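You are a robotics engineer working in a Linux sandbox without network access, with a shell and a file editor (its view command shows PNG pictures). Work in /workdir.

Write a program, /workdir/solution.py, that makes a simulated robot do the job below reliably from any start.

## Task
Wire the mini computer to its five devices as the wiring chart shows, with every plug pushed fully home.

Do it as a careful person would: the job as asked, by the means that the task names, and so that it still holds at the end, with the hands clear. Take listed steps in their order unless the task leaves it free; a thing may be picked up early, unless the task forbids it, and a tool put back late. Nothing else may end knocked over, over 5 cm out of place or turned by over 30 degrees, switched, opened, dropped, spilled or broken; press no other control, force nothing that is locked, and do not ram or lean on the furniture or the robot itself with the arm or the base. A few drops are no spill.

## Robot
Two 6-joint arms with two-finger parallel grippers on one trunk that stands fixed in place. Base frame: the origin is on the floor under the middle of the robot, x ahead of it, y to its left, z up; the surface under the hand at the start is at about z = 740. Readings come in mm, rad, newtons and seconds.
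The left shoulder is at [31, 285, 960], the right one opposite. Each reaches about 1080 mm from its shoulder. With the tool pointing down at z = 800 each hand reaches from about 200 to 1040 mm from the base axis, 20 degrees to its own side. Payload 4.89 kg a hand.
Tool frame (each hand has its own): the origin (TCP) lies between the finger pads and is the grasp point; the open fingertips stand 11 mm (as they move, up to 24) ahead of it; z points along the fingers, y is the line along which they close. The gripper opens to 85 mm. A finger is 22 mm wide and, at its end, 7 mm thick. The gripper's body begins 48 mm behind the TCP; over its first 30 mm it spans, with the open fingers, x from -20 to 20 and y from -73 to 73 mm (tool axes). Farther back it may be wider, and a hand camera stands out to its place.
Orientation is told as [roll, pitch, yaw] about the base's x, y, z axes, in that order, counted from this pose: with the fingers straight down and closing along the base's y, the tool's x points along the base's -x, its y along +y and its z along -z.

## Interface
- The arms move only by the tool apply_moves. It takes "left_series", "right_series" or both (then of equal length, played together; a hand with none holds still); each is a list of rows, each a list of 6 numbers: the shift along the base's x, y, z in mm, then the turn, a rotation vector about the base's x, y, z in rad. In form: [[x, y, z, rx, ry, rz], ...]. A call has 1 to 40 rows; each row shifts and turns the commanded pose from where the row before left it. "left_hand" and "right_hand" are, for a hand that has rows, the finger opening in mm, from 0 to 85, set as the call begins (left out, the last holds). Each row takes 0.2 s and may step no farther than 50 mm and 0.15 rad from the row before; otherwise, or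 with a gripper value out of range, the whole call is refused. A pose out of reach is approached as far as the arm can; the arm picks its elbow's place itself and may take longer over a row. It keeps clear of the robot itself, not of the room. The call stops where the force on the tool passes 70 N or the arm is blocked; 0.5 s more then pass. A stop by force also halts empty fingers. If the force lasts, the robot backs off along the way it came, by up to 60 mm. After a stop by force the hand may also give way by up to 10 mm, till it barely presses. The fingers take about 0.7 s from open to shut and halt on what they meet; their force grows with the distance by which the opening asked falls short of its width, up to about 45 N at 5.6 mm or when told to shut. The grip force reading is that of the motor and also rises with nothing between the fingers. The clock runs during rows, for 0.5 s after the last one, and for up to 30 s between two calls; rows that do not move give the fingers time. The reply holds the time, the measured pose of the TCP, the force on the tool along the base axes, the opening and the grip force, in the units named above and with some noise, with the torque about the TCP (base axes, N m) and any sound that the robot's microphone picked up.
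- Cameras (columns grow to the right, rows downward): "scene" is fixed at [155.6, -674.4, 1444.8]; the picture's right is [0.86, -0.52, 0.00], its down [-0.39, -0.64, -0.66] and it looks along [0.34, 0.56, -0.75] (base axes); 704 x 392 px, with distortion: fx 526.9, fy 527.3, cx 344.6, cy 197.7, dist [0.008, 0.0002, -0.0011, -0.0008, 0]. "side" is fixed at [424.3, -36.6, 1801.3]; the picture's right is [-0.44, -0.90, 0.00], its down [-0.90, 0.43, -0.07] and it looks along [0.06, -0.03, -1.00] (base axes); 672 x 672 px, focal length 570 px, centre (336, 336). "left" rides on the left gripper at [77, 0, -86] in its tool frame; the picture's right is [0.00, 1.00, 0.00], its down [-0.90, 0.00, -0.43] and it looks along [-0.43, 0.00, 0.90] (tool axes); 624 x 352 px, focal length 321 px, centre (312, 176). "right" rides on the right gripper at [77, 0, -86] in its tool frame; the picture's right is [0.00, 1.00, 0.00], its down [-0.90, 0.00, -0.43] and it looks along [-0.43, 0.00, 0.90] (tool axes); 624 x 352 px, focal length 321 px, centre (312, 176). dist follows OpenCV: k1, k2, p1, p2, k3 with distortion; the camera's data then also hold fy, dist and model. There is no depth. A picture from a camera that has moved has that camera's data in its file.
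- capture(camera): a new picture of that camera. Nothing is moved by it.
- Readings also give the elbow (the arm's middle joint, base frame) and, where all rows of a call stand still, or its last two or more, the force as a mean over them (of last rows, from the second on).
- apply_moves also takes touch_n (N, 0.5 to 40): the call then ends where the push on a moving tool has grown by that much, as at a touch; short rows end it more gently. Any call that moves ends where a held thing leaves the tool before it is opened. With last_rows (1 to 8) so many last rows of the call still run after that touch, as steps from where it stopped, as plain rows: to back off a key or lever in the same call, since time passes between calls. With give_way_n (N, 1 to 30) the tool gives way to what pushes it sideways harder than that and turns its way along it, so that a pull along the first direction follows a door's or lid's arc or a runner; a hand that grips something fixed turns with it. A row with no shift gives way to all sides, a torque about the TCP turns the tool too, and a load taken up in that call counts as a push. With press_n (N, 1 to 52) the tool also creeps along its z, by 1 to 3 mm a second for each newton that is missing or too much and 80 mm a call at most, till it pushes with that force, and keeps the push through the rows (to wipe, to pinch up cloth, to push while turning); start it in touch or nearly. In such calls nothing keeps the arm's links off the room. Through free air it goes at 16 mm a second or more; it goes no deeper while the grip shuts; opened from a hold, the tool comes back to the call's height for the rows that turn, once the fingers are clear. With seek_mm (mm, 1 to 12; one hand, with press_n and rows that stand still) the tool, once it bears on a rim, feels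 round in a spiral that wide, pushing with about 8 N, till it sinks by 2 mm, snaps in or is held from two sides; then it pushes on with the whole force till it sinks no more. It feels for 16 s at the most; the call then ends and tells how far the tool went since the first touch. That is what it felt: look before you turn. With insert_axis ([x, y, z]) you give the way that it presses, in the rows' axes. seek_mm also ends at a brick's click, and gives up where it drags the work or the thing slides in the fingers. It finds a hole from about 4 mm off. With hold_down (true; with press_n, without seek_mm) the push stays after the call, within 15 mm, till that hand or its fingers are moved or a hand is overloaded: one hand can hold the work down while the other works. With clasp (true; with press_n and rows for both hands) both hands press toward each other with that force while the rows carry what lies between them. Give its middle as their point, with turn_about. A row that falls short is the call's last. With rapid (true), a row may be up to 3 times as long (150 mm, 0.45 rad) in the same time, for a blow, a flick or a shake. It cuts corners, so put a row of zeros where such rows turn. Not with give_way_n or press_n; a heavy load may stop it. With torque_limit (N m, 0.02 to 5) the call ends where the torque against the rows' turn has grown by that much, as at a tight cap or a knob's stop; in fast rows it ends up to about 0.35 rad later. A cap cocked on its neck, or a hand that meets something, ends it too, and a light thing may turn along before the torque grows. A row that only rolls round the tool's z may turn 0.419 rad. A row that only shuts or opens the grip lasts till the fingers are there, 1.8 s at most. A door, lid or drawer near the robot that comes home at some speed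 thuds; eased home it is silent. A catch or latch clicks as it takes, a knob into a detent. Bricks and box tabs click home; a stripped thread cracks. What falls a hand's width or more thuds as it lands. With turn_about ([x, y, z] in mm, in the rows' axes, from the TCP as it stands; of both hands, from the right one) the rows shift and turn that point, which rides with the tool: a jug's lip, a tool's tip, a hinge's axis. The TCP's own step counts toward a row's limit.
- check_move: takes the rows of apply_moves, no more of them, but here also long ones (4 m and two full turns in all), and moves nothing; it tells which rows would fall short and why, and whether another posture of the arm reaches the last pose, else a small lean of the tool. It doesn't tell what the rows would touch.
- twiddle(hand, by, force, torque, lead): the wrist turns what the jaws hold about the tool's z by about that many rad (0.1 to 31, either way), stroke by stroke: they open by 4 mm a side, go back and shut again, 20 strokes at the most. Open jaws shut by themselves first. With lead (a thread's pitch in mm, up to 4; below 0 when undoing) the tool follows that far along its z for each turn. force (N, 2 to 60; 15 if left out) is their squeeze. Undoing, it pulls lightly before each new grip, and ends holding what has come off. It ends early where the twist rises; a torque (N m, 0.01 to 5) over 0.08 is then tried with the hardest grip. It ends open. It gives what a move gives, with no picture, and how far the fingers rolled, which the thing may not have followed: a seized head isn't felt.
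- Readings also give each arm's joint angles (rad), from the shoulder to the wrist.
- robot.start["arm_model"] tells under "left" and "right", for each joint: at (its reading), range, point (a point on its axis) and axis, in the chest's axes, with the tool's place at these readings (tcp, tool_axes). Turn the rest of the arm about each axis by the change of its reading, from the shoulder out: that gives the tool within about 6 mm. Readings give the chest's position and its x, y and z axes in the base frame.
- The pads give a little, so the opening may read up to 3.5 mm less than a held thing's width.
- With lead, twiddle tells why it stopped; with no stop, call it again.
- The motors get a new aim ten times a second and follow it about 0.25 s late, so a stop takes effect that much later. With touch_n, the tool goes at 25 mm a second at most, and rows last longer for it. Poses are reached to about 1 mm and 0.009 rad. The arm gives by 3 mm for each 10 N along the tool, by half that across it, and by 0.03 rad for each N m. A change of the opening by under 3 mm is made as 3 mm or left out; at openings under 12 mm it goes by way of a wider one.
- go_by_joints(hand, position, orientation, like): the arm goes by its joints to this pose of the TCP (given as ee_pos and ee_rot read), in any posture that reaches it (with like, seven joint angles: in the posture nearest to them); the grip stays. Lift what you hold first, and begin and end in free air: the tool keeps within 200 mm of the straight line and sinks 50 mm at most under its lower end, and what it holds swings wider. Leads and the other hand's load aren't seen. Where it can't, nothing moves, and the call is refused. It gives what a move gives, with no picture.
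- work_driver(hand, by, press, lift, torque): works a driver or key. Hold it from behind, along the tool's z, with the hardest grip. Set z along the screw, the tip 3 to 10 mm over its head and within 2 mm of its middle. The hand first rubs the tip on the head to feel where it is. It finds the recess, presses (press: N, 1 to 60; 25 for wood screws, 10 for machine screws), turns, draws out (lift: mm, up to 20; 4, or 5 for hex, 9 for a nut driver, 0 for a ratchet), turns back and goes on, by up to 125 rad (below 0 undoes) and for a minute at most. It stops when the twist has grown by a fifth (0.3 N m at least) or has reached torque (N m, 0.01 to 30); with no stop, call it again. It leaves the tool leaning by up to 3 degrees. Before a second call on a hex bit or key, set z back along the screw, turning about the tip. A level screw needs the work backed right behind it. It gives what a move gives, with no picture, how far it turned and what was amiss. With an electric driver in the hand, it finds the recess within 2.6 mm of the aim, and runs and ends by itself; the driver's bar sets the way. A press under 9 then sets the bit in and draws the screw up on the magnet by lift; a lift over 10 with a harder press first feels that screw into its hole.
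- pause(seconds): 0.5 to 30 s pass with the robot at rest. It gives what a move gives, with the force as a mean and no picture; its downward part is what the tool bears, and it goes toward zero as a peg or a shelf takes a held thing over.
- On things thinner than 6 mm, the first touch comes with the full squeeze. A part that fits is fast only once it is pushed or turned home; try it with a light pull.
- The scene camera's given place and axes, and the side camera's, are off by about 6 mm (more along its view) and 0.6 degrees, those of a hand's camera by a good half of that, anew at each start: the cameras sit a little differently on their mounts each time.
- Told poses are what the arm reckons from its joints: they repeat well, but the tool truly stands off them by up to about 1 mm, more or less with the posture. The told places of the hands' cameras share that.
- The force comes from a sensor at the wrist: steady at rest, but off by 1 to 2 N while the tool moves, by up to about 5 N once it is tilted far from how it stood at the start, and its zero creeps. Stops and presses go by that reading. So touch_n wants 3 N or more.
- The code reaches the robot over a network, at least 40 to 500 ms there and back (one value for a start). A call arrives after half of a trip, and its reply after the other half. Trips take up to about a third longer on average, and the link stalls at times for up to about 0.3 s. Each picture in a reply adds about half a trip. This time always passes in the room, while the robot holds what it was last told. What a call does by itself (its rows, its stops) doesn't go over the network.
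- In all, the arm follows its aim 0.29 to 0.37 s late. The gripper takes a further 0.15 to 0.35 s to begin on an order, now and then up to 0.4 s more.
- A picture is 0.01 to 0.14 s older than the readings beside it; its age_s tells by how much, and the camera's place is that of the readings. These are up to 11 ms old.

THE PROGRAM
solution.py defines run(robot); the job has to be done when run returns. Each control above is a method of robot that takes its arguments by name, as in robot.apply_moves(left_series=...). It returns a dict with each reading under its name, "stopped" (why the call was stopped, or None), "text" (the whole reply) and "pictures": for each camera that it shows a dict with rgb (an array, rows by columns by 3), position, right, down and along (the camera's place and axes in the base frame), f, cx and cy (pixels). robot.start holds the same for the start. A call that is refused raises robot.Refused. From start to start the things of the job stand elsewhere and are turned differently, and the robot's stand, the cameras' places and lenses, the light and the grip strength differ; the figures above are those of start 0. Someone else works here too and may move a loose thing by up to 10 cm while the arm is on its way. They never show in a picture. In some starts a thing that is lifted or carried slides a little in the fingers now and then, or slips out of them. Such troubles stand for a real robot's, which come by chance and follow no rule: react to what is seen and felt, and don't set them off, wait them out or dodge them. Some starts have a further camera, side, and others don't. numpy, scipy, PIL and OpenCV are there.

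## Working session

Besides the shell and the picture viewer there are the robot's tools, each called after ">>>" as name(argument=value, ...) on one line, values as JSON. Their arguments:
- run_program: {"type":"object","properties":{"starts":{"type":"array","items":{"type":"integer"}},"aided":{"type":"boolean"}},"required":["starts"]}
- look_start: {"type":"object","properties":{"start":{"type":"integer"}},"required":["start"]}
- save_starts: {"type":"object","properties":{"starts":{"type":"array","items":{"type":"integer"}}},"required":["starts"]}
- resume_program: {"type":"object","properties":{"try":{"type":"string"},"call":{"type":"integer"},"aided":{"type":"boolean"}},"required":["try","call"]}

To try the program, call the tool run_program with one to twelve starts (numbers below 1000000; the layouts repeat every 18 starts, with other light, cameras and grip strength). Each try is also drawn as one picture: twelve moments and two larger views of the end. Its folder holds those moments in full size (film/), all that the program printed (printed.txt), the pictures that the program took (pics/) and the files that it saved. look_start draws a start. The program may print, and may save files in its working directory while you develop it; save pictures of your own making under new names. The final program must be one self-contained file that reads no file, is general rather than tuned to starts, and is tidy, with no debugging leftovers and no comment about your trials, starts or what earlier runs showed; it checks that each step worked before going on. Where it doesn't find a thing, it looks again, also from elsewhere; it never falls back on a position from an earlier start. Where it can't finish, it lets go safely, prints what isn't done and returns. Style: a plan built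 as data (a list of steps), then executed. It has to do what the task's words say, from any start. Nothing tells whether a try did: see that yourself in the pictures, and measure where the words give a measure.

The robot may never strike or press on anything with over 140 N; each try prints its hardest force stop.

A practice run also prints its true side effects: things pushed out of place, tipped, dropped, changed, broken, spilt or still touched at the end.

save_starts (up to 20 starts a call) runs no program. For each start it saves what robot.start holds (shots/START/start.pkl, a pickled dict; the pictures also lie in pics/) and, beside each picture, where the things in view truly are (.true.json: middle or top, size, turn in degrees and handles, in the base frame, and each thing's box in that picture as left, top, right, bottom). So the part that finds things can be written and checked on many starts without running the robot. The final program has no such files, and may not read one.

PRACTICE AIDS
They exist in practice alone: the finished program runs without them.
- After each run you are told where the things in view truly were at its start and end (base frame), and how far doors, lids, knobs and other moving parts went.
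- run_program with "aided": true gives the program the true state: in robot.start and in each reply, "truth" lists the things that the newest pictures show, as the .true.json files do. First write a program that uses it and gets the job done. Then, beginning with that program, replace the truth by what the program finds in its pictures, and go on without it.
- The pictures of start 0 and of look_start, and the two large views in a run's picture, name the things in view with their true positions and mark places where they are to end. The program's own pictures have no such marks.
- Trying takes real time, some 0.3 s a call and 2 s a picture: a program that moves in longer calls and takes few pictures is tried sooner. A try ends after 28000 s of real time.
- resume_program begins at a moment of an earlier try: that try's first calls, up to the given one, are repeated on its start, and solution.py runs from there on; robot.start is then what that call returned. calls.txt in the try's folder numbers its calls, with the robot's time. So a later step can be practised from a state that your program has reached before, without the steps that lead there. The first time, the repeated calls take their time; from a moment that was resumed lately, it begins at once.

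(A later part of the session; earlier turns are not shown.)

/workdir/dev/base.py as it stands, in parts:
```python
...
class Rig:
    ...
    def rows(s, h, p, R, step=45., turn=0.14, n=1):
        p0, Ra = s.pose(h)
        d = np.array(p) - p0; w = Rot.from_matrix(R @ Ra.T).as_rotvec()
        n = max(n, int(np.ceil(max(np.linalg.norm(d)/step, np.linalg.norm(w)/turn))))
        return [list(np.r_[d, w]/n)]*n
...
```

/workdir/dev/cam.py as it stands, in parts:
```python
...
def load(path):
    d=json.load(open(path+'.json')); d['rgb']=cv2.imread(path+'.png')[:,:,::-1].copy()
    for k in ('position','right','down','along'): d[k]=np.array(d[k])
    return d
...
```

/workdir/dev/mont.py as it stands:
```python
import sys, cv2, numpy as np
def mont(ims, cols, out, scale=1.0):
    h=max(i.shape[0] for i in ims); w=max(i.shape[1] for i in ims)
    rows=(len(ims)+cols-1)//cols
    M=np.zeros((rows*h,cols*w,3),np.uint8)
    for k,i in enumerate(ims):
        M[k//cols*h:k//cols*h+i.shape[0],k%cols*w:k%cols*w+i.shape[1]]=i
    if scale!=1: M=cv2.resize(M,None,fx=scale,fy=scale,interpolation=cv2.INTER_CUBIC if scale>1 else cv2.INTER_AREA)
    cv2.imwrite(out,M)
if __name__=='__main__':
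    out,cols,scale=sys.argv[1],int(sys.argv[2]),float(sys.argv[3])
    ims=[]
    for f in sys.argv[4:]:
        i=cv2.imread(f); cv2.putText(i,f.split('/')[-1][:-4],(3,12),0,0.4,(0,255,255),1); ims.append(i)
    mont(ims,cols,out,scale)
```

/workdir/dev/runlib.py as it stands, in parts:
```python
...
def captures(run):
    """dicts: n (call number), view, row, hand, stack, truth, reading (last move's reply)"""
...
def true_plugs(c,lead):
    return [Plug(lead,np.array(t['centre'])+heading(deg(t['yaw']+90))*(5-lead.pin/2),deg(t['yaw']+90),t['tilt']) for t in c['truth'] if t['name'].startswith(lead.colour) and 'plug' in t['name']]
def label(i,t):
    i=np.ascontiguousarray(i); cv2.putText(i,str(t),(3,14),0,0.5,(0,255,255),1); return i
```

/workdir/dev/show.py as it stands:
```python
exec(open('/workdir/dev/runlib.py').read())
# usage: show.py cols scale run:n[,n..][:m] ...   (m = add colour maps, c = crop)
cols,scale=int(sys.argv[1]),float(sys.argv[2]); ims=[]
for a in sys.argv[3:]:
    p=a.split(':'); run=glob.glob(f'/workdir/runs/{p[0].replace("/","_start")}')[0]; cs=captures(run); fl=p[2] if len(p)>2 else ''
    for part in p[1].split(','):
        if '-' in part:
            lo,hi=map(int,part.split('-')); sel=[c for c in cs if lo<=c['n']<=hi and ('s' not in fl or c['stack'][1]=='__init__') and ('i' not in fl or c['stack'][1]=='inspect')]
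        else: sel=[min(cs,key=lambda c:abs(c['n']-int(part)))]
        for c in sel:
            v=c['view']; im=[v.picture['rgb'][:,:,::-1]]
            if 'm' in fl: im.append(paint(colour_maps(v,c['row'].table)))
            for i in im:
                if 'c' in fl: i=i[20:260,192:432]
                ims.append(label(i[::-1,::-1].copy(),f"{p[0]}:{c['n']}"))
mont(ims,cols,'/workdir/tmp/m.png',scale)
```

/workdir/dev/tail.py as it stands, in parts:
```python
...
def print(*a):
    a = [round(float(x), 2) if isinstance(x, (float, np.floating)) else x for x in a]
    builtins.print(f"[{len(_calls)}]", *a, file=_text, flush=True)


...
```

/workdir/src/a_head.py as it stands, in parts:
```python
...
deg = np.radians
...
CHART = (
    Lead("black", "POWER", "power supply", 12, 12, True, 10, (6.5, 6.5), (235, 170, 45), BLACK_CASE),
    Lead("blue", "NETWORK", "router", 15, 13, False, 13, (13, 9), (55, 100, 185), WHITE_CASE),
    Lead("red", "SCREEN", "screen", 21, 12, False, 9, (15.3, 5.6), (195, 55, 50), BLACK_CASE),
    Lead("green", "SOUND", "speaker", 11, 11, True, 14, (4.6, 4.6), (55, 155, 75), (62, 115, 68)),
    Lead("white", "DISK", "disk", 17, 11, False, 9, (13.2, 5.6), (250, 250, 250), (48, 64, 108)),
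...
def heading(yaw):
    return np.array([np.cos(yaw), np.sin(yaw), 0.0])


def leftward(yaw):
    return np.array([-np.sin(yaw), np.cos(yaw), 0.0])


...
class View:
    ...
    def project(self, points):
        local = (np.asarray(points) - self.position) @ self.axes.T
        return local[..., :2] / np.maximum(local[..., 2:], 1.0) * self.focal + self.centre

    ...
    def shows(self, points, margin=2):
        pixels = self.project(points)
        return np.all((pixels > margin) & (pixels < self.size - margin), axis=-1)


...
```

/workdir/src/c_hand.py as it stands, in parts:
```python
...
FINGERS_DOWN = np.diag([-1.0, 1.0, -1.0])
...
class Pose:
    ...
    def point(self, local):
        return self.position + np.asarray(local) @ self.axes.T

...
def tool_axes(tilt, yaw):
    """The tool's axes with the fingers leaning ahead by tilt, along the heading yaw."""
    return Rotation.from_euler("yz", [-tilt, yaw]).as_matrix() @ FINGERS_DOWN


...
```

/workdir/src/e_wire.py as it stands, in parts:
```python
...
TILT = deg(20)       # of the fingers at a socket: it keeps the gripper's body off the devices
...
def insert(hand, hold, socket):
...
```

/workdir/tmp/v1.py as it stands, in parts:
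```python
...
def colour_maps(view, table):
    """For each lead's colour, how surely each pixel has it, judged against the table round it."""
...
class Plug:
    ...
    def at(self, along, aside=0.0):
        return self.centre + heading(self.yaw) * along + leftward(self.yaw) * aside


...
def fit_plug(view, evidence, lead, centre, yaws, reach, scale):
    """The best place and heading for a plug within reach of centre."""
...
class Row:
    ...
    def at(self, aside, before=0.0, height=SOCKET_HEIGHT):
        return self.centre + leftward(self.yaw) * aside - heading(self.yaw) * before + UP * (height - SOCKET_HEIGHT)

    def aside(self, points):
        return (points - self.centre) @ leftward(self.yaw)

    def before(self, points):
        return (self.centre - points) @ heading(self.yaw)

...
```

```bash
cd /workdir && cat > tmp/lay.py <<'E'
import json,glob,numpy as np,cv2,sys
sys.path.insert(0,'dev')
from mont import mont
ims=[]
for s in range(18):
    f=f'shots/{s}/pics/000_side.png'
    try:
        i=cv2.imread(f); assert i is not None
    except Exception:
        print(s,'no side'); continue
    j=json.load(open(f[:-4]+'.json'))
    # top-down rectification
    P=np.array(j['position']);A=np.array([j['right'],j['down'],j['along']])
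    xs=np.arange(760,200,-2.0);ys=np.arange(520,-600,-2.0)
    Y,X=np.meshgrid(ys,xs)
    L=(np.stack([X,Y,np.full_like(X,744)],-1)-P)@A.T
    px=(L[...,:2]/L[...,2:]*j['f']+[j['cx'],j['cy']]).astype(np.float32)
    o=cv2.remap(i,px[...,0],px[...,1],cv2.INTER_LINEAR)
    cv2.putText(o,str(s),(3,14),0,0.6,(0,255,255),2)
    ims.append(o)
mont(ims,3,'tmp/m.png',1.0)
E
python3 tmp/lay.py
```

```text
(no output)
```

View /workdir/tmp/m.png

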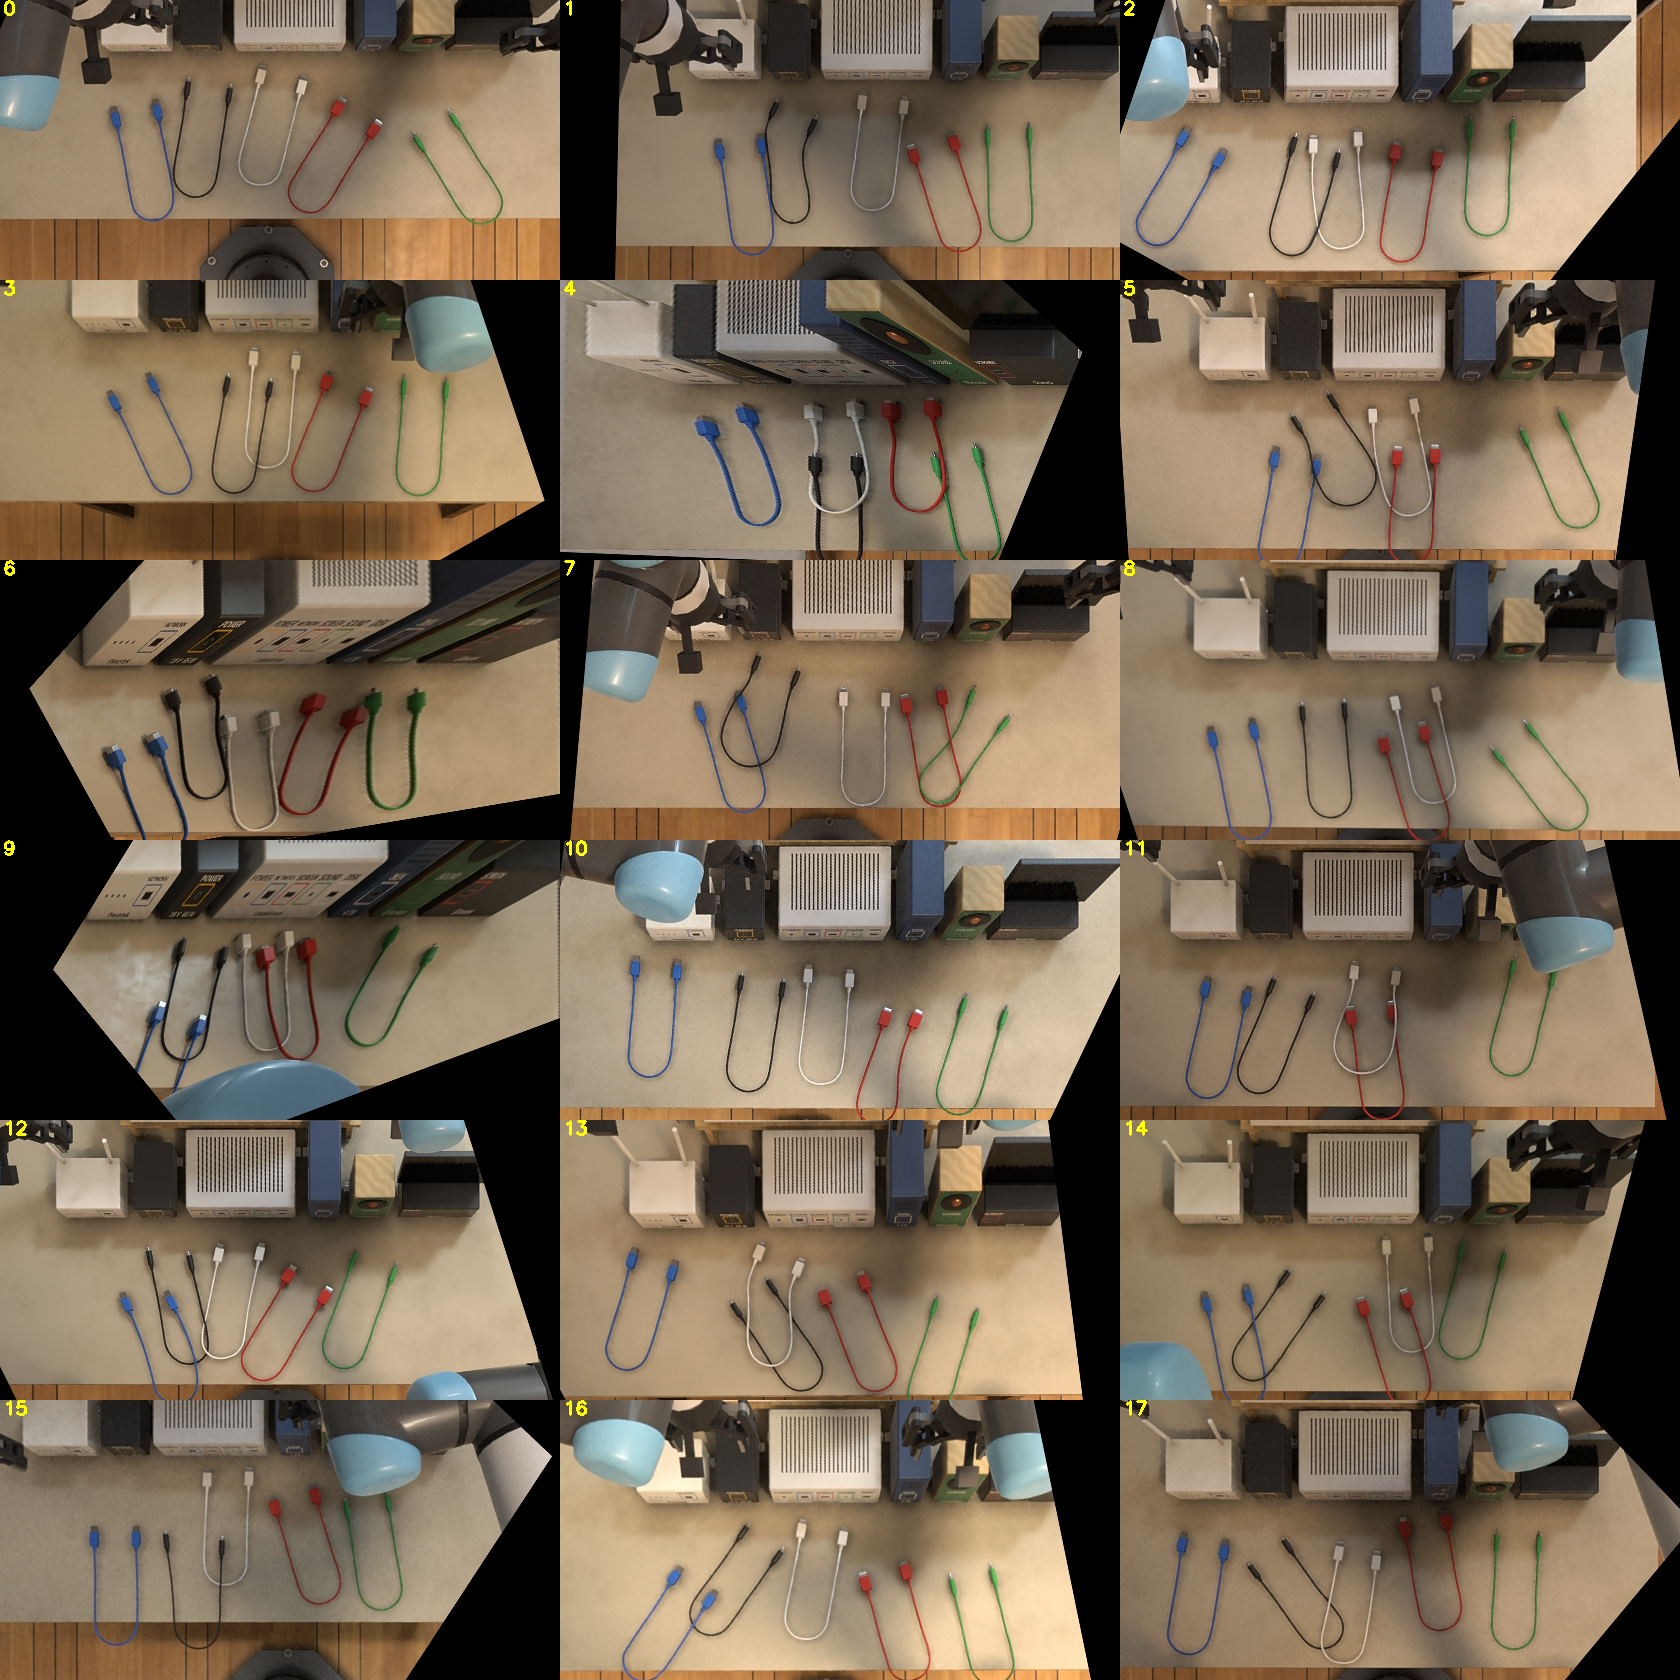

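```bash
cd /workdir && cat > tmp/st.py <<'E'
import glob,re
for f in sorted(glob.glob('runs/010_start*/log.txt')):
    L=open(f).read().splitlines()
    out=[];cur=None;col=''
    for l in L:
        m=re.search(r'inspect <(\w+)',l)
        if m: col=m.group(1)
        m=re.search(r'true-believed \[(.*?)\] yaw (\S+) tilt (\S+)',l)
        if m:
            v=[float(x) for x in m.group(1).split()]
            if cur is None: cur=f"{col[:3]} {v} y{float(m.group(2)):.0f} t{m.group(3)}"; big=abs(v[0])>2 or abs(v[1])>1.2 or abs(v[2])>1.2 or abs(int(m.group(3))-90)>2
        m=re.search(r'touch (\S+) 14N (\S+) (\w+)',l)
        if m and cur: cur+=f" | {m.group(1)}>{m.group(2)}"
        m=re.search(r'seek (\S+)',l)
        if m and cur: cur+=f" SEEK {m.group(1)}"; big=True
        m=re.search(r'press (\d+) (\S+) (\w+)',l)
        if m and cur: cur+=f" {m.group(1)}:{m.group(2)}"
        if ('seated' in l or 'setback' in l) and cur:
            if big or 'setback' in l: out.append(cur+(' OK' if 'seated' in l else ' FAIL'))
            cur=None
    print(f.split('/')[1]); [print('   ',o) for o in out]
E
python3 tmp/st.py; python3 - <<'E'
import json
for t in json.load(open('/workdir/shots/3/pics/000_side.true.json')):
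    if 'plug' not in t['name'] and 'lead' not in t['name']: print({k:v for k,v in t.items() if k!='box'})
E
```

```text
010_start1
    red [0.5, 0.9, -0.2] y0 t90 | 0.69>0.69 SEEK 5.24 28:9.63 OK
    red [-0.1, 0.3, -0.6] y0 t93 | 0.75>3.77 28:9.04 OK
    whi [-5.3, 1.3, -0.7] y0 t90 | 5.98>6.01 28:6.4 40:6.46 52:15.03 FAIL
    whi [-6.4, 1.0, 0.1] y0 t90 | 7.11>10.57 28:14.37 OK
    blu [-0.2, 0.7, 0.1] y0 t90 | 0.57>0.47 SEEK 8.43 28:13.46 OK
010_start11
    whi [-7.9, -0.4, -0.1] y0 t90 | 9.11>12.01 28:13.48 40:13.42 52:13.39 FAIL
    whi [-2.4, -0.0, 2.2] y0 t81 | 3.92>4.89 28:6.07 40:7.44 52:14.2 FAIL
    whi [-4.9, 0.2, 0.6] y0 t90 | 4.92>8.37 28:13.65 OK
    blu [-0.4, 0.0, 1.4] y-1 t90 | 1.2>1.2 SEEK 9.58 28:14.29 OK
    gre [-0.9, -0.4, 1.0] y-1 t84 | 1.92>8.11 28:15.53 OK
010_start13
    red [0.4, 0.0, 0.2] y0 t90 | 0.01>0.13 SEEK 5.17 28:9.2 OK
    whi [-6.1, -0.1, -0.4] y0 t90 | 9.11>11.44 28:15.0 OK
    blu [-1.1, 0.1, -0.1] y0 t95 | 3.18>9.41 28:14.02 OK
010_start14
010_start16
010_start17
    red [-0.2, 0.4, 0.3] y0 t90 | 0.73>0.81 SEEK 4.86 28:9.73 OK
    whi [-2.7, -0.2, 0.8] y0 t90 | 4.29>6.42 28:11.86 OK
    gre [0.1, -0.3, 0.5] y-1 t90 | 0.01>0.02 SEEK 1.46 28:2.03 40:6.49 52:21.34 FAIL
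    gre [-5.2, -2.1, 2.8] y-10 t100 | 5.18>5.04 28:5.21 40:10.99 52:20.16 FAIL
    gre [-5.7, -2.2, 3.0] y-12 t102 | 5.83>5.82 28:5.92 40:11.23 52:20.66 FAIL
    gre [-6.0, -3.3, 3.8] y-15 t103 | 6.39>6.37 28:6.54 40:12.1 52:19.67 FAIL
    gre [-6.7, -3.4, 3.9] y-17 t103 | 6.79>6.65 28:6.89 40:12.19 52:20.6 FAIL
010_start2
    whi [-6.0, 0.1, 0.4] y0 t91 | 6.49>7.77 28:14.32 OK
    whi [-8.0, -0.2, 0.1] y0 t90 | 8.48>12.14 28:14.11 40:14.11 52:14.08 FAIL
    whi [-3.7, 0.2, 0.2] y0 t90 | 4.44>8.03 28:12.09 OK
    bla [-1.9, 1.8, -0.6] y2 t90 | 5.67>9.39 28:11.39 OK
    blu [-1.0, 1.0, -0.2] y0 t90 | 0.41>0.46 SEEK 8.72 28:13.56 OK
010_start4
    whi [-6.9, 0.2, -0.5] y0 t90 | 7.51>7.53 28:7.54 40:7.53 52:7.57 FAIL
    whi [-1.1, -0.4, 0.5] y0 t87 | 1.95>5.3 28:10.09 OK
    whi [-2.6, -0.3, -0.0] y0 t90 | 3.3>7.09 28:11.72 OK
010_start5
    whi [-4.2, 0.0, -0.1] y0 t90 | 4.14>8.05 28:13.31 OK
    whi [-7.9, 0.2, 0.0] y1 t90 | 9.09>11.73 28:13.87 40:13.88 52:13.87 FAIL
    blu [-2.5, -0.1, 0.8] y-1 t90 | 6.79>11.75 28:16.49 OK
010_start7
    blu [-1.1, -0.1, 0.1] y0 t90 | 0.99>1.02 SEEK 9.85 28:14.18 OK
    whi [-6.9, -0.1, 0.7] y0 t90 | 6.3>9.02 28:13.98 OK
    whi [-6.6, 0.0, 0.6] y0 t90 | 7.45>11.87 28:13.61 40:13.58 52:13.61 FAIL
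    whi [-5.2, 0.6, 0.1] y1 t90 | 7.82>12.5 28:13.8 OK
    red [-1.1, 0.2, 1.2] y0 t86 | 3.41>6.08 28:8.76 40:9.28 52:14.58 OK
010_start8
    bla [-0.9, -0.5, -0.3] y-1 t90 | 0.38>0.36 SEEK 7.11 28:11.81 OK
    whi [-5.2, 0.7, 0.5] y0 t90 | 5.41>10.22 28:14.27 OK
    whi [-6.4, 1.0, 0.1] y0 t90 | 8.16>10.74 28:14.98 OK
    gre [-0.9, 1.0, 1.4] y0 t86 | 6.34>9.02 28:16.23 OK
010_start9
    whi [-4.8, 0.2, -0.2] y0 t90 | 7.9>13.25 OK
    whi [-4.5, -0.0, 0.3] y0 t90 | 6.17>8.8 28:12.93 OK
    red [-1.0, -0.3, 1.2] y0 t87 | 1.35>3.91 28:10.05 OKTraceback (most recent call last):
  File "<stdin>", line 3, in <module>
TypeError: string indices must be integers, not 'str'
```

```bash
cd /workdir && cat > tmp/ih.py <<'E'
exec(open('/workdir/dev/runlib.py').read())
ims=[]
for s in (4,5,8,13):
    run=f'runs/010_start{s}'
    C=pickle.load(open(run+'/calls.pkl','rb'))
    seen=set()
    for c in captures(run):
        h=C[c['n']-1].get('hold')
        if h and h[0] not in seen:
            seen.add(h[0])
            ims.append(label(c['view'].picture['rgb'][150:330,222:402,::-1][::-1,::-1].copy(),f"{s}:{c['n']}"))
    while len(ims)%5: ims.append(ims[-1]*0)
mont(ims,5,'tmp/m.png',1.7)
E
python3 tmp/ih.py
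```

```text
(no output)
```

View /workdir/tmp/m.png

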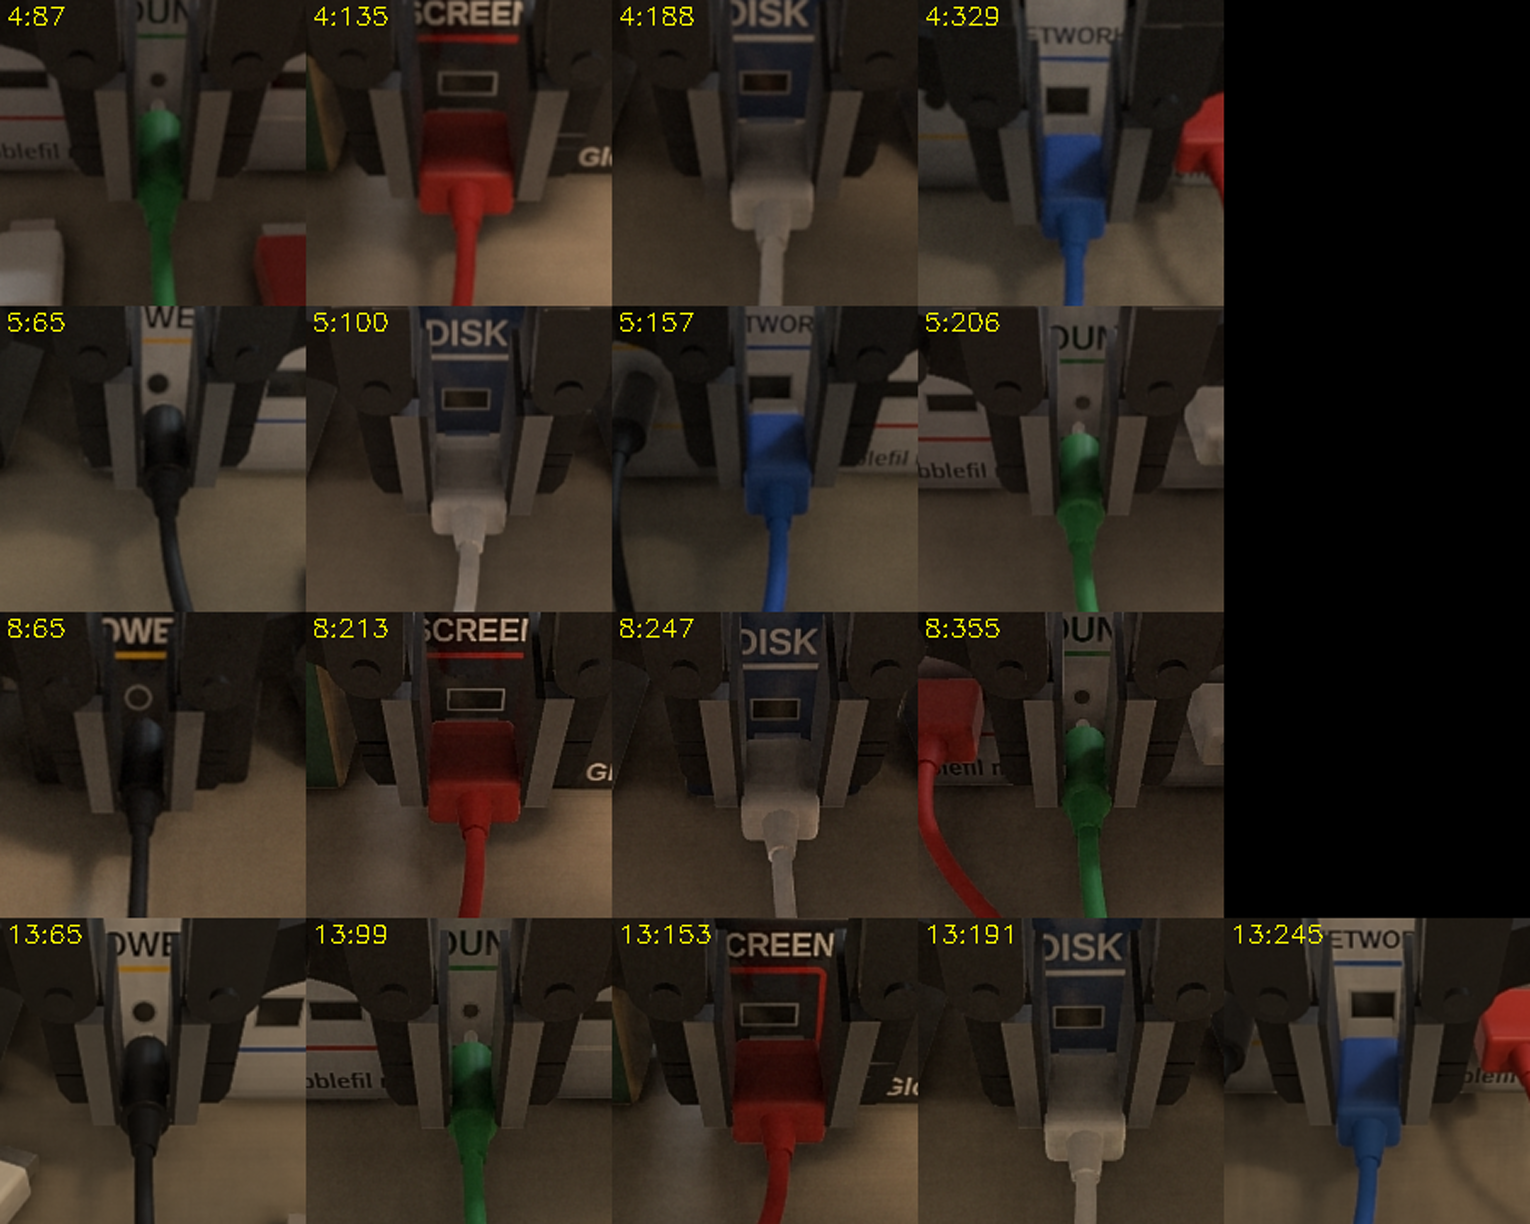

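```bash
cd /workdir && cat > tmp/res.py <<'E'
exec(open('/workdir/dev/runlib.py').read())
import json
T=json.load(open('/workdir/shots/3/pics/000_side.true.json'))
T=T if isinstance(T,list) else [v for v in T.values() if isinstance(v,list)][0]
for t in T:
    if 'lead' not in t['name'] and ('plug' not in t['name'] or 'red' in t['name']): print({k:v for k,v in t.items() if k!='box'})
R=[]
for run in sorted(glob.glob('runs/010_start*')):
    C=pickle.load(open(run+'/calls.pkl','rb'))
    for n,c in enumerate(C):
        if 'hold' in c and 'carry' in C[n-1]['stack']:
            col,front,socket=c['hold']; lead=[l for l in CHART if l.colour==col][0]
            h=c['args']['camera']; r=C[n-1]['reply']
            P=Pose(np.array(r[h+'_ee_pos']),Rotation.from_euler('xyz',r[h+'_ee_rot']).as_matrix()@FINGERS_DOWN)
            yaw=c['mounts'][h][1][1]
            tip=P.point(front)+P.axes@tool_axes(TILT,0).T@[lead.pin,0,0]
            R.append(np.append(tip-(socket-heading(yaw)*15),np.degrees(np.array(r[h+'_ee_rot'])-[0,-TILT,yaw])))
R=np.array(R);np.set_printoptions(precision=2);print(R.mean(0),R.std(0),np.abs(R).max(0))
C=pickle.load(open('runs/010_start17/calls.pkl','rb'))
k=0
for n,c in enumerate(C):
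    if c['args'].get('seek_mm'):
        for j in (n-4,n-3,n) if k==0 else (n,):
            t=C[j]['reply']['text']; print(j+1,[l for l in t.splitlines() if not l.startswith(('left','right_j','right_el','chest','truth'))][:9])
        k+=1
E
python3 tmp/res.py; grep -n -B3 "does not get over\|caught" runs/010_start{7,8,11,13}/log.txt | cut -c1-200 | head -40
```

```text
{'name': 'red screen plug', 'centre': [554.0, -130.0, 746.0], 'size': [21.0, 12.0, 47.0], 'yaw': -112.0, 'tilt': 90, 'foot_top_z': [740.0, 752.0]}
{'name': 'red screen plug', 'centre': [522.0, -208.0, 746.0], 'size': [21.0, 12.0, 47.0], 'yaw': -112.0, 'tilt': 90, 'foot_top_z': [740.0, 752.0]}
{'name': 'wiring chart', 'centre': [914.0, -10.0, 943.0], 'size': [420.0, 193.0, 265.0], 'yaw': -90.0, 'tilt': 0, 'foot_top_z': [810.0, 1075.0]}
[ 0.49 -0.04  0.91 -0.02 -0.08  0.01] [0.77 0.93 0.75 0.2  0.22 0.19] [2.28 2.92 2.68 0.69 0.63 0.63]
118 ['time: 235.0', 'right_ee_pos: [523.5, 42.3, 796.3]', 'right_ee_rot: [0.003, -0.349, 0.007]', 'right_force: [-0.9, 0.2, -0.5]', 'right_moment: [-0.05, -0.06, 0.03]', 'right_opening: 20.8', 'right_finger_force: 38.0', "right joints allow a turn about the tool's z of: [2.443, -3.665]", "stopped in row 10 (right hand): the force on the tool changed by as much as was asked; the commanded pose now lies on the row's line, as far along as the tool got"]
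119 ['time: 237.0', 'right_ee_pos: [523.8, 42.1, 796.5]', 'right_ee_rot: [0.004, -0.339, 0.011]', 'right_force: [-14.4, 0.5, 1.9]', 'right_mean force: [-12.76, 0.35, 1.75]', 'right_moment: [-0.07, 0.23, 0.1]', 'right_opening: 20.8', 'right_finger_force: 36.9', "right joints allow a turn about the tool's z of: [2.443, -3.665]"]
122 ['time: 250.2', 'right_ee_pos: [528.9, 41.1, 797.5]', 'right_ee_rot: [-0.021, -0.294, -0.013]', 'right_force: [-0.5, -0.2, -0.5]', 'right_mean force: [-7.52, 0.24, 0.88]', 'right_moment: [0.01, -0.02, 0.03]', 'right_opening: 20.8', 'right_finger_force: 37.8', "right joints allow a turn about the tool's z of: [2.269, -3.665]"]
384 ['time: 610.7', 'right_ee_pos: [516.5, -207.7, 805.2]', 'right_ee_rot: [0.005, -0.346, 0.005]', 'right_force: [-7.3, 2.3, -1.7]', 'right_mean force: [-7.98, 0.36, -0.54]', 'right_moment: [-0.02, 0.06, 0.09]', 'right_opening: 10.9', 'right_finger_force: 38.0', "right joints allow a turn about the tool's z of: [2.793, -3.142]"]
runs/010_start7/log.txt-77-[208]    grasp short 2.3 opening 10.8
runs/010_start7/log.txt-78-[209]    lay ready Grip(tilt=np.float64(0.3490658503988659), turn=0.0, along=-2.0) <green [ 472.9 -329.7  745. ] -23deg 1.00>
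runs/010_start7/log.txt-79-[215]   survey [<green [ 476.3 -336.1  745. ] -35deg 0.94>]
runs/010_start7/log.txt:80:[217] setback: green the hand does not get over the plug
--
runs/010_start8/log.txt-21-[89]    press 28 11.81 True
runs/010_start8/log.txt-22-[92] seated (black, 'computer')
runs/010_start8/log.txt-23-[94]   survey [<blue [412.4 246.  746.3] 12deg 0.85>, <blue [395.8 328.1 746.3] 12deg 0.85>]
runs/010_start8/log.txt:24:[96] setback: blue the hand does not get over the plug
--
runs/010_start11/log.txt-142-[374]    inspect <green [ 467.7 -332.8  745.6] -64deg 0.94>
runs/010_start11/log.txt-143-[375]    clutter 0.0 0.0
runs/010_start11/log.txt-144-[378]    grasp short 2.0 opening 10.8
runs/010_start11/log.txt:145:[380] setback: green the cord is caught
--
runs/010_start13/log.txt-31-[114]    grasp short 2.7 opening 10.7
runs/010_start13/log.txt-32-[115]    lay ready Grip(tilt=np.float64(0.3490658503988659), turn=0.0, along=-2.0) <green [ 414.7 -271.5  745.5] -23deg 1.00>
runs/010_start13/log.txt-33-[121]   survey [<green [ 413.3 -274.6  745.5] -58deg 0.94>]
runs/010_start13/log.txt:34:[123] setback: green the hand does not get over the plug
--
runs/010_start13/log.txt-93-[256]    inspect <blue [489.8 354.9 745.7] 60deg 0.94>
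runs/010_start13/log.txt-94-[257]    clutter 0.0 0.0
runs/010_start13/log.txt-95-[260]    grasp short 1.3 opening 15.1
runs/010_start13/log.txt:96:[262] setback: blue the cord is caught
```

```bash
cd /workdir && cat > tmp/lag.py <<'E'
exec(open('/workdir/dev/runlib.py').read())
np.set_printoptions(precision=3)
for s,n,h in ((7,217,'right'),(8,96,'left'),(11,380,'right'),(13,123,'right'),(13,262,'left')):
    C=pickle.load(open(f'runs/010_start{s}/calls.pkl','rb'))
    k=max(j for j in range(n-1) if C[j]['name']=='apply_moves')
    r0=C[k]['reply']; rows=np.array(C[n-1]['args'][h+'_series'])
    r=C[n-1]['reply']; r2=C[n]['reply']
    print(s,len(rows),'t',r['time']-r0['time'],'exp',np.array(r0[h+'_ee_pos'])+rows[:,:3].sum(0),'got',r[h+'_ee_pos'],r[h+'_ee_rot'],'next',r2[h+'_ee_pos'],r2[h+'_ee_rot'],r[h+'_force'])
    print('    ',[l for l in r['text'].splitlines() if not l.startswith(('left','right','chest','truth','time'))])
import json
ims=[]
for s in (0,):
    f=f'shots/{s}/pics/000_scene.png'
for c in captures('runs/010_start4'):
    if c['stack'][1]=='__init__' and len(ims)<4 and c['n']>50:
        v=c['view'];row=c['row'];im=np.ascontiguousarray(v.picture['rgb'][:,:,::-1])
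        for hgt in (0,50,100,150):
            p=v.project(np.array([row.at(a,0,hgt) for a in (-400,350)])).astype(int)
            cv2.line(im,tuple(p[0]),tuple(p[1]),(0,255,255),1)
        ims.append(im[::-1,::-1].copy())
mont(ims[:2],2,'tmp/m.png',1.2)
E
python3 tmp/lag.py
```

```text
7 9 t 4.399999999999977 exp [ 467.698 -330.18   826.057] got [469.1, -330.4, 826.0] [0.004, -0.356, -0.611] next [469.1, -330.4, 825.8] [0.003, -0.356, -0.609] [0.7, -1.2, -0.3]
     []
8 9 t 4.699999999999989 exp [401.929 246.566 823.757] got [403.0, 246.9, 823.7] [0.005, -0.353, 0.215] next [402.9, 246.9, 823.8] [0.005, -0.353, 0.215] [-0.1, -0.8, -0.6]
     []
11 8 t 2.6000000000000227 exp [ 501.8   -207.2    769.274] got [501.7, -207.4, 769.7] [0.003, -0.346, 0.003] next [501.8, -207.4, 769.7] [0.003, -0.346, 0.003] [-0.3, 0.3, 0.2]
     ["stopped in row 8 (right hand): the force on the tool changed by as much as was asked; the commanded pose now lies on the row's line, as far along as the tool got"]
13 12 t 4.099999999999994 exp [ 407.247 -265.848  826.457] got [407.6, -265.9, 826.9] [0.002, -0.353, -1.011] next [407.7, -266.1, 826.9] [0.002, -0.351, -1.009] [-0.3, 0.1, 1.1]
     []
13 8 t 2.3999999999999773 exp [506.6   256.    768.597] got [506.6, 255.9, 768.2] [0.007, -0.362, -0.005] next [506.6, 255.9, 768.2] [0.005, -0.361, -0.005] [0.3, 0.7, 0.3]
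     []
```

View /workdir/tmp/m.png

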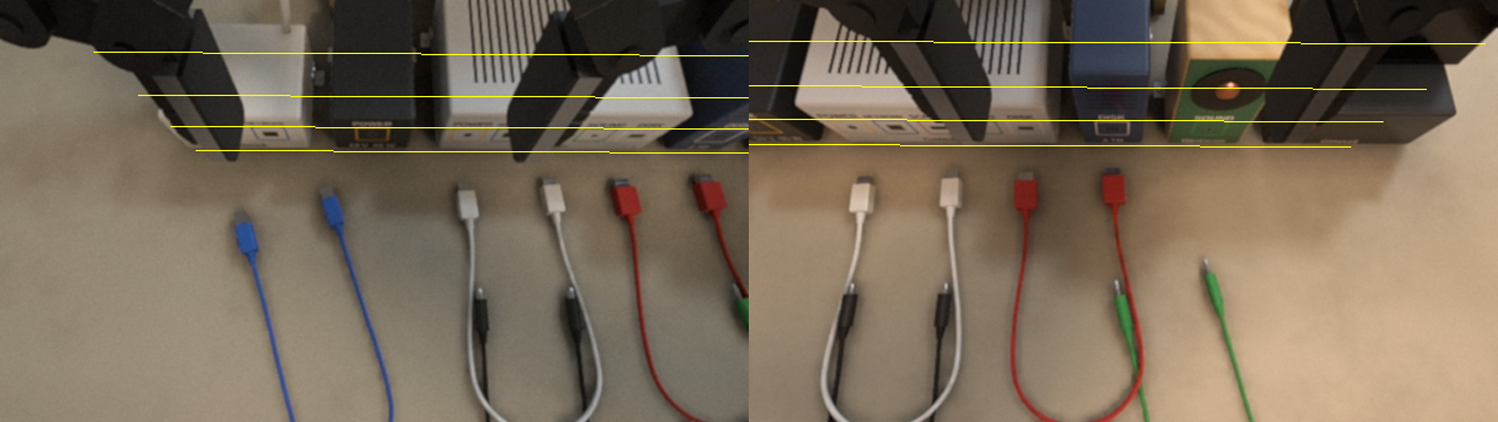

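```bash
cd /workdir && grep -n "pop" -B22 -A3 runs/010_start5/log.txt | cut -c1-170 | head -60; n=$(grep "pop" runs/010_start5/log.txt | head -1 | sed 's/\[\([0-9]*\)\].*/\1/'); python3 dev/show.py 3 0.85 010/5:$((n-32))-$((n+8))
```

```text
94-[255]    grasp short 2.0 opening 1.1
95-[256]    lay ready Grip(tilt=np.float64(0.08726646259971647), turn=0.0, along=-50) <red [390.8 -43.3 746.1] 2deg 1.00>
96-[257]       stop: carry<lay_ready stopped in row 8 (right hand): the force on the tool changed by as much as was asked; the commanded pose now l
97-[258]       stop: lay_ready<take stopped in row 4 (right hand): the force on the tool changed by as much as was asked; the commanded pose now l
98-[262]   survey [<red [ 404.9 -106.   746.1] 4deg 0.86>, <red [429.9 -85.7 746.1] -7deg 0.64>]
99-[265]    inspect <red [ 405.7 -105.7  746.1] 5deg 0.86>
100-[266]    clutter 41.25 161.25
101-[271]    stations [(-26, 70.5), (-50, 119.58333333333333), (-42, 122.33333333333333), (-34, 133.41666666666669), (-2.0, 160.58333333333334)]
102-[274]    grasp short -0.7 opening 7.6
103-[275]    lay ready Grip(tilt=np.float64(0.08726646259971647), turn=0.0, along=-26) <red [382.7 -35.3 746.1] 5deg 1.00>
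104-[276]       stop: carry<lay_ready stopped in row 9 (right hand): the force on the tool changed by as much as was asked; the commanded pose now l
105-[277]       stop: lay_ready<take stopped in row 8 (right hand): the force on the tool changed by as much as was asked; the commanded pose now l
106-[281]   survey [<red [429.4 -81.5 746.1] -30deg 0.64>, <red [397.8 -68.1 746.1] 150deg 0.55>]
107-[284]    inspect <red [411.2 -75.8 746.1] -18deg 0.63>
108-[287]    inspect <red [405.2 -74.2 746.1] 13deg 0.85>
109-[290]    inspect <red [407.8 -67.4 746.1] 19deg 0.73>
110-[291]    clutter 88.5 88.5
111-[296]    stations [(-2.0, 61.25), (-42, 117.91666666666666), (-50, 118.16666666666666), (-34, 153.75), (-26, 165.66666666666666)]
112-[299]    grasp short 2.1 opening 5.9
113-[300]    lay ready Grip(tilt=np.float64(0.08726646259971647), turn=0.0, along=-42) <red [390.7 -19.3 746.1] 19deg 1.00>
114-[301]       stop: carry<lay_ready stopped in row 6 (right hand): the force on the tool changed by as much as was asked; the commanded pose now l
115-[302]       stop: lay_ready<take stopped in row 4 (right hand): the force on the tool changed by as much as was asked; the commanded pose now l
116:[304]        heard: pop
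117-[306]   survey [<red [388.2 -34.5 746.1] 38deg 0.89>, <red [426.1 -73.  746.1] -28deg 0.61>]
118-[308] setback: red the hand does not get over the plug
119-[312]   survey [<red [388.1 -34.5 746.1] 39deg 0.88>, <red [426.5 -72.7 746.1] -27deg 0.61>]
```

View /workdir/tmp/m.png

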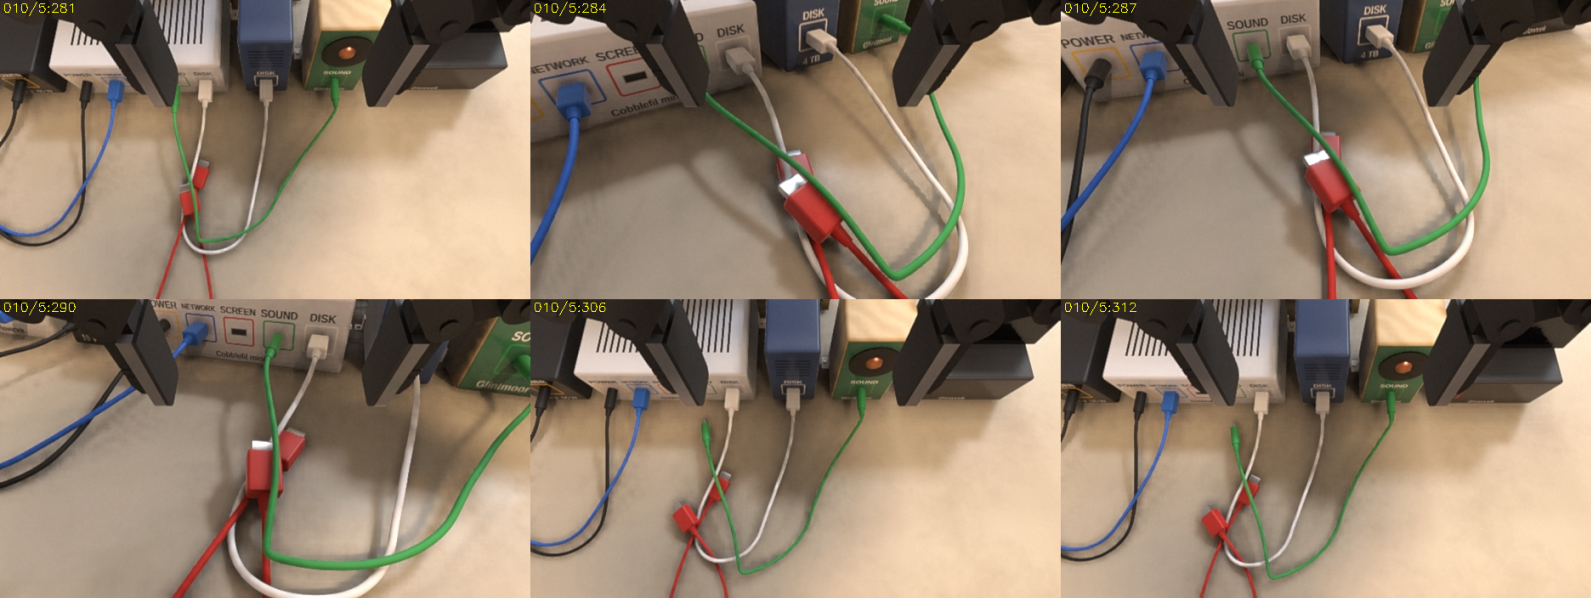

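```bash
cd /workdir && cat > tmp/sv.py <<'E'
exec(open('/workdir/dev/runlib.py').read())
from collections import defaultdict
E=defaultdict(list); crops=[]
for run in sorted(glob.glob('runs/010_start*')):
    cs=[c for c in captures(run) if c['stack'][1]=='__init__' and c['n']>50]
    for c in cs[:2]+cs[2:-2:4]:
        v,row=c['view'],c['row']; M=colour_maps(v,row.table)
        for lead in CHART:
            for t in true_plugs(c,lead):
                if t.centre[2]>748 or abs(row.aside(t.centre)-row.aside(v.position))>130 or not v.shows([t.at(-30),t.at(20)]).all(): continue
                t.centre[2]=row.table+lead.height/2
                p=fit_plug(v,M[lead.colour],lead,t.centre,t.yaw+deg(np.arange(-8,9,1.0)),8,2)
                d=p.centre-t.centre
                E[lead.colour].append([d@heading(t.yaw),d@leftward(t.yaw),np.degrees(p.yaw-t.yaw),p.score,row.before(t.centre)])
np.set_printoptions(precision=2)
for k,e in E.items():
    e=np.array(e);print(k,len(e),'mean',e.mean(0),'std',e.std(0),'min',e.min(0),'max',e.max(0))
E
python3 tmp/sv.py; python3 dev/show.py 4 0.66 010/8:52,56:m 010/17:52,56:m 010/16:52,56:m 010/9:52,56:m
```

```text
black 30 mean [  1.06   0.1    0.17   0.84 105.55] std [ 0.97  0.86  0.69  0.06 38.77] min [-1.42 -1.24 -2.    0.65 39.92] max [  2.63   1.78   1.     0.92 171.28]
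blue 22 mean [  0.81  -0.21   0.82   0.86 131.57] std [ 1.12  0.76  0.83  0.03 41.83] min [-0.88 -1.86 -1.    0.78 39.76] max [  3.86   1.61   2.     0.92 197.64]
red 56 mean [  0.15  -0.09  -0.11   0.87 110.26] std [ 0.69  0.7   1.45  0.1  36.48] min [-1.85 -1.43 -8.    0.5  43.44] max [  1.71   1.14   3.     0.93 169.56]
green 26 mean [ -0.32  -0.22  -0.46   0.92 126.65] std [ 0.62  0.52  0.5   0.03 46.88] min [-1.93 -1.52 -1.    0.84 43.76] max [  0.62   0.52   0.     0.96 187.94]
white 27 mean [ 2.5  -0.73  0.22  0.79 73.67] std [ 2.78  1.3   1.93  0.07 22.87] min [-0.34 -2.84 -3.    0.63 46.13] max [  8.01   1.97   5.     0.9  118.33]
```

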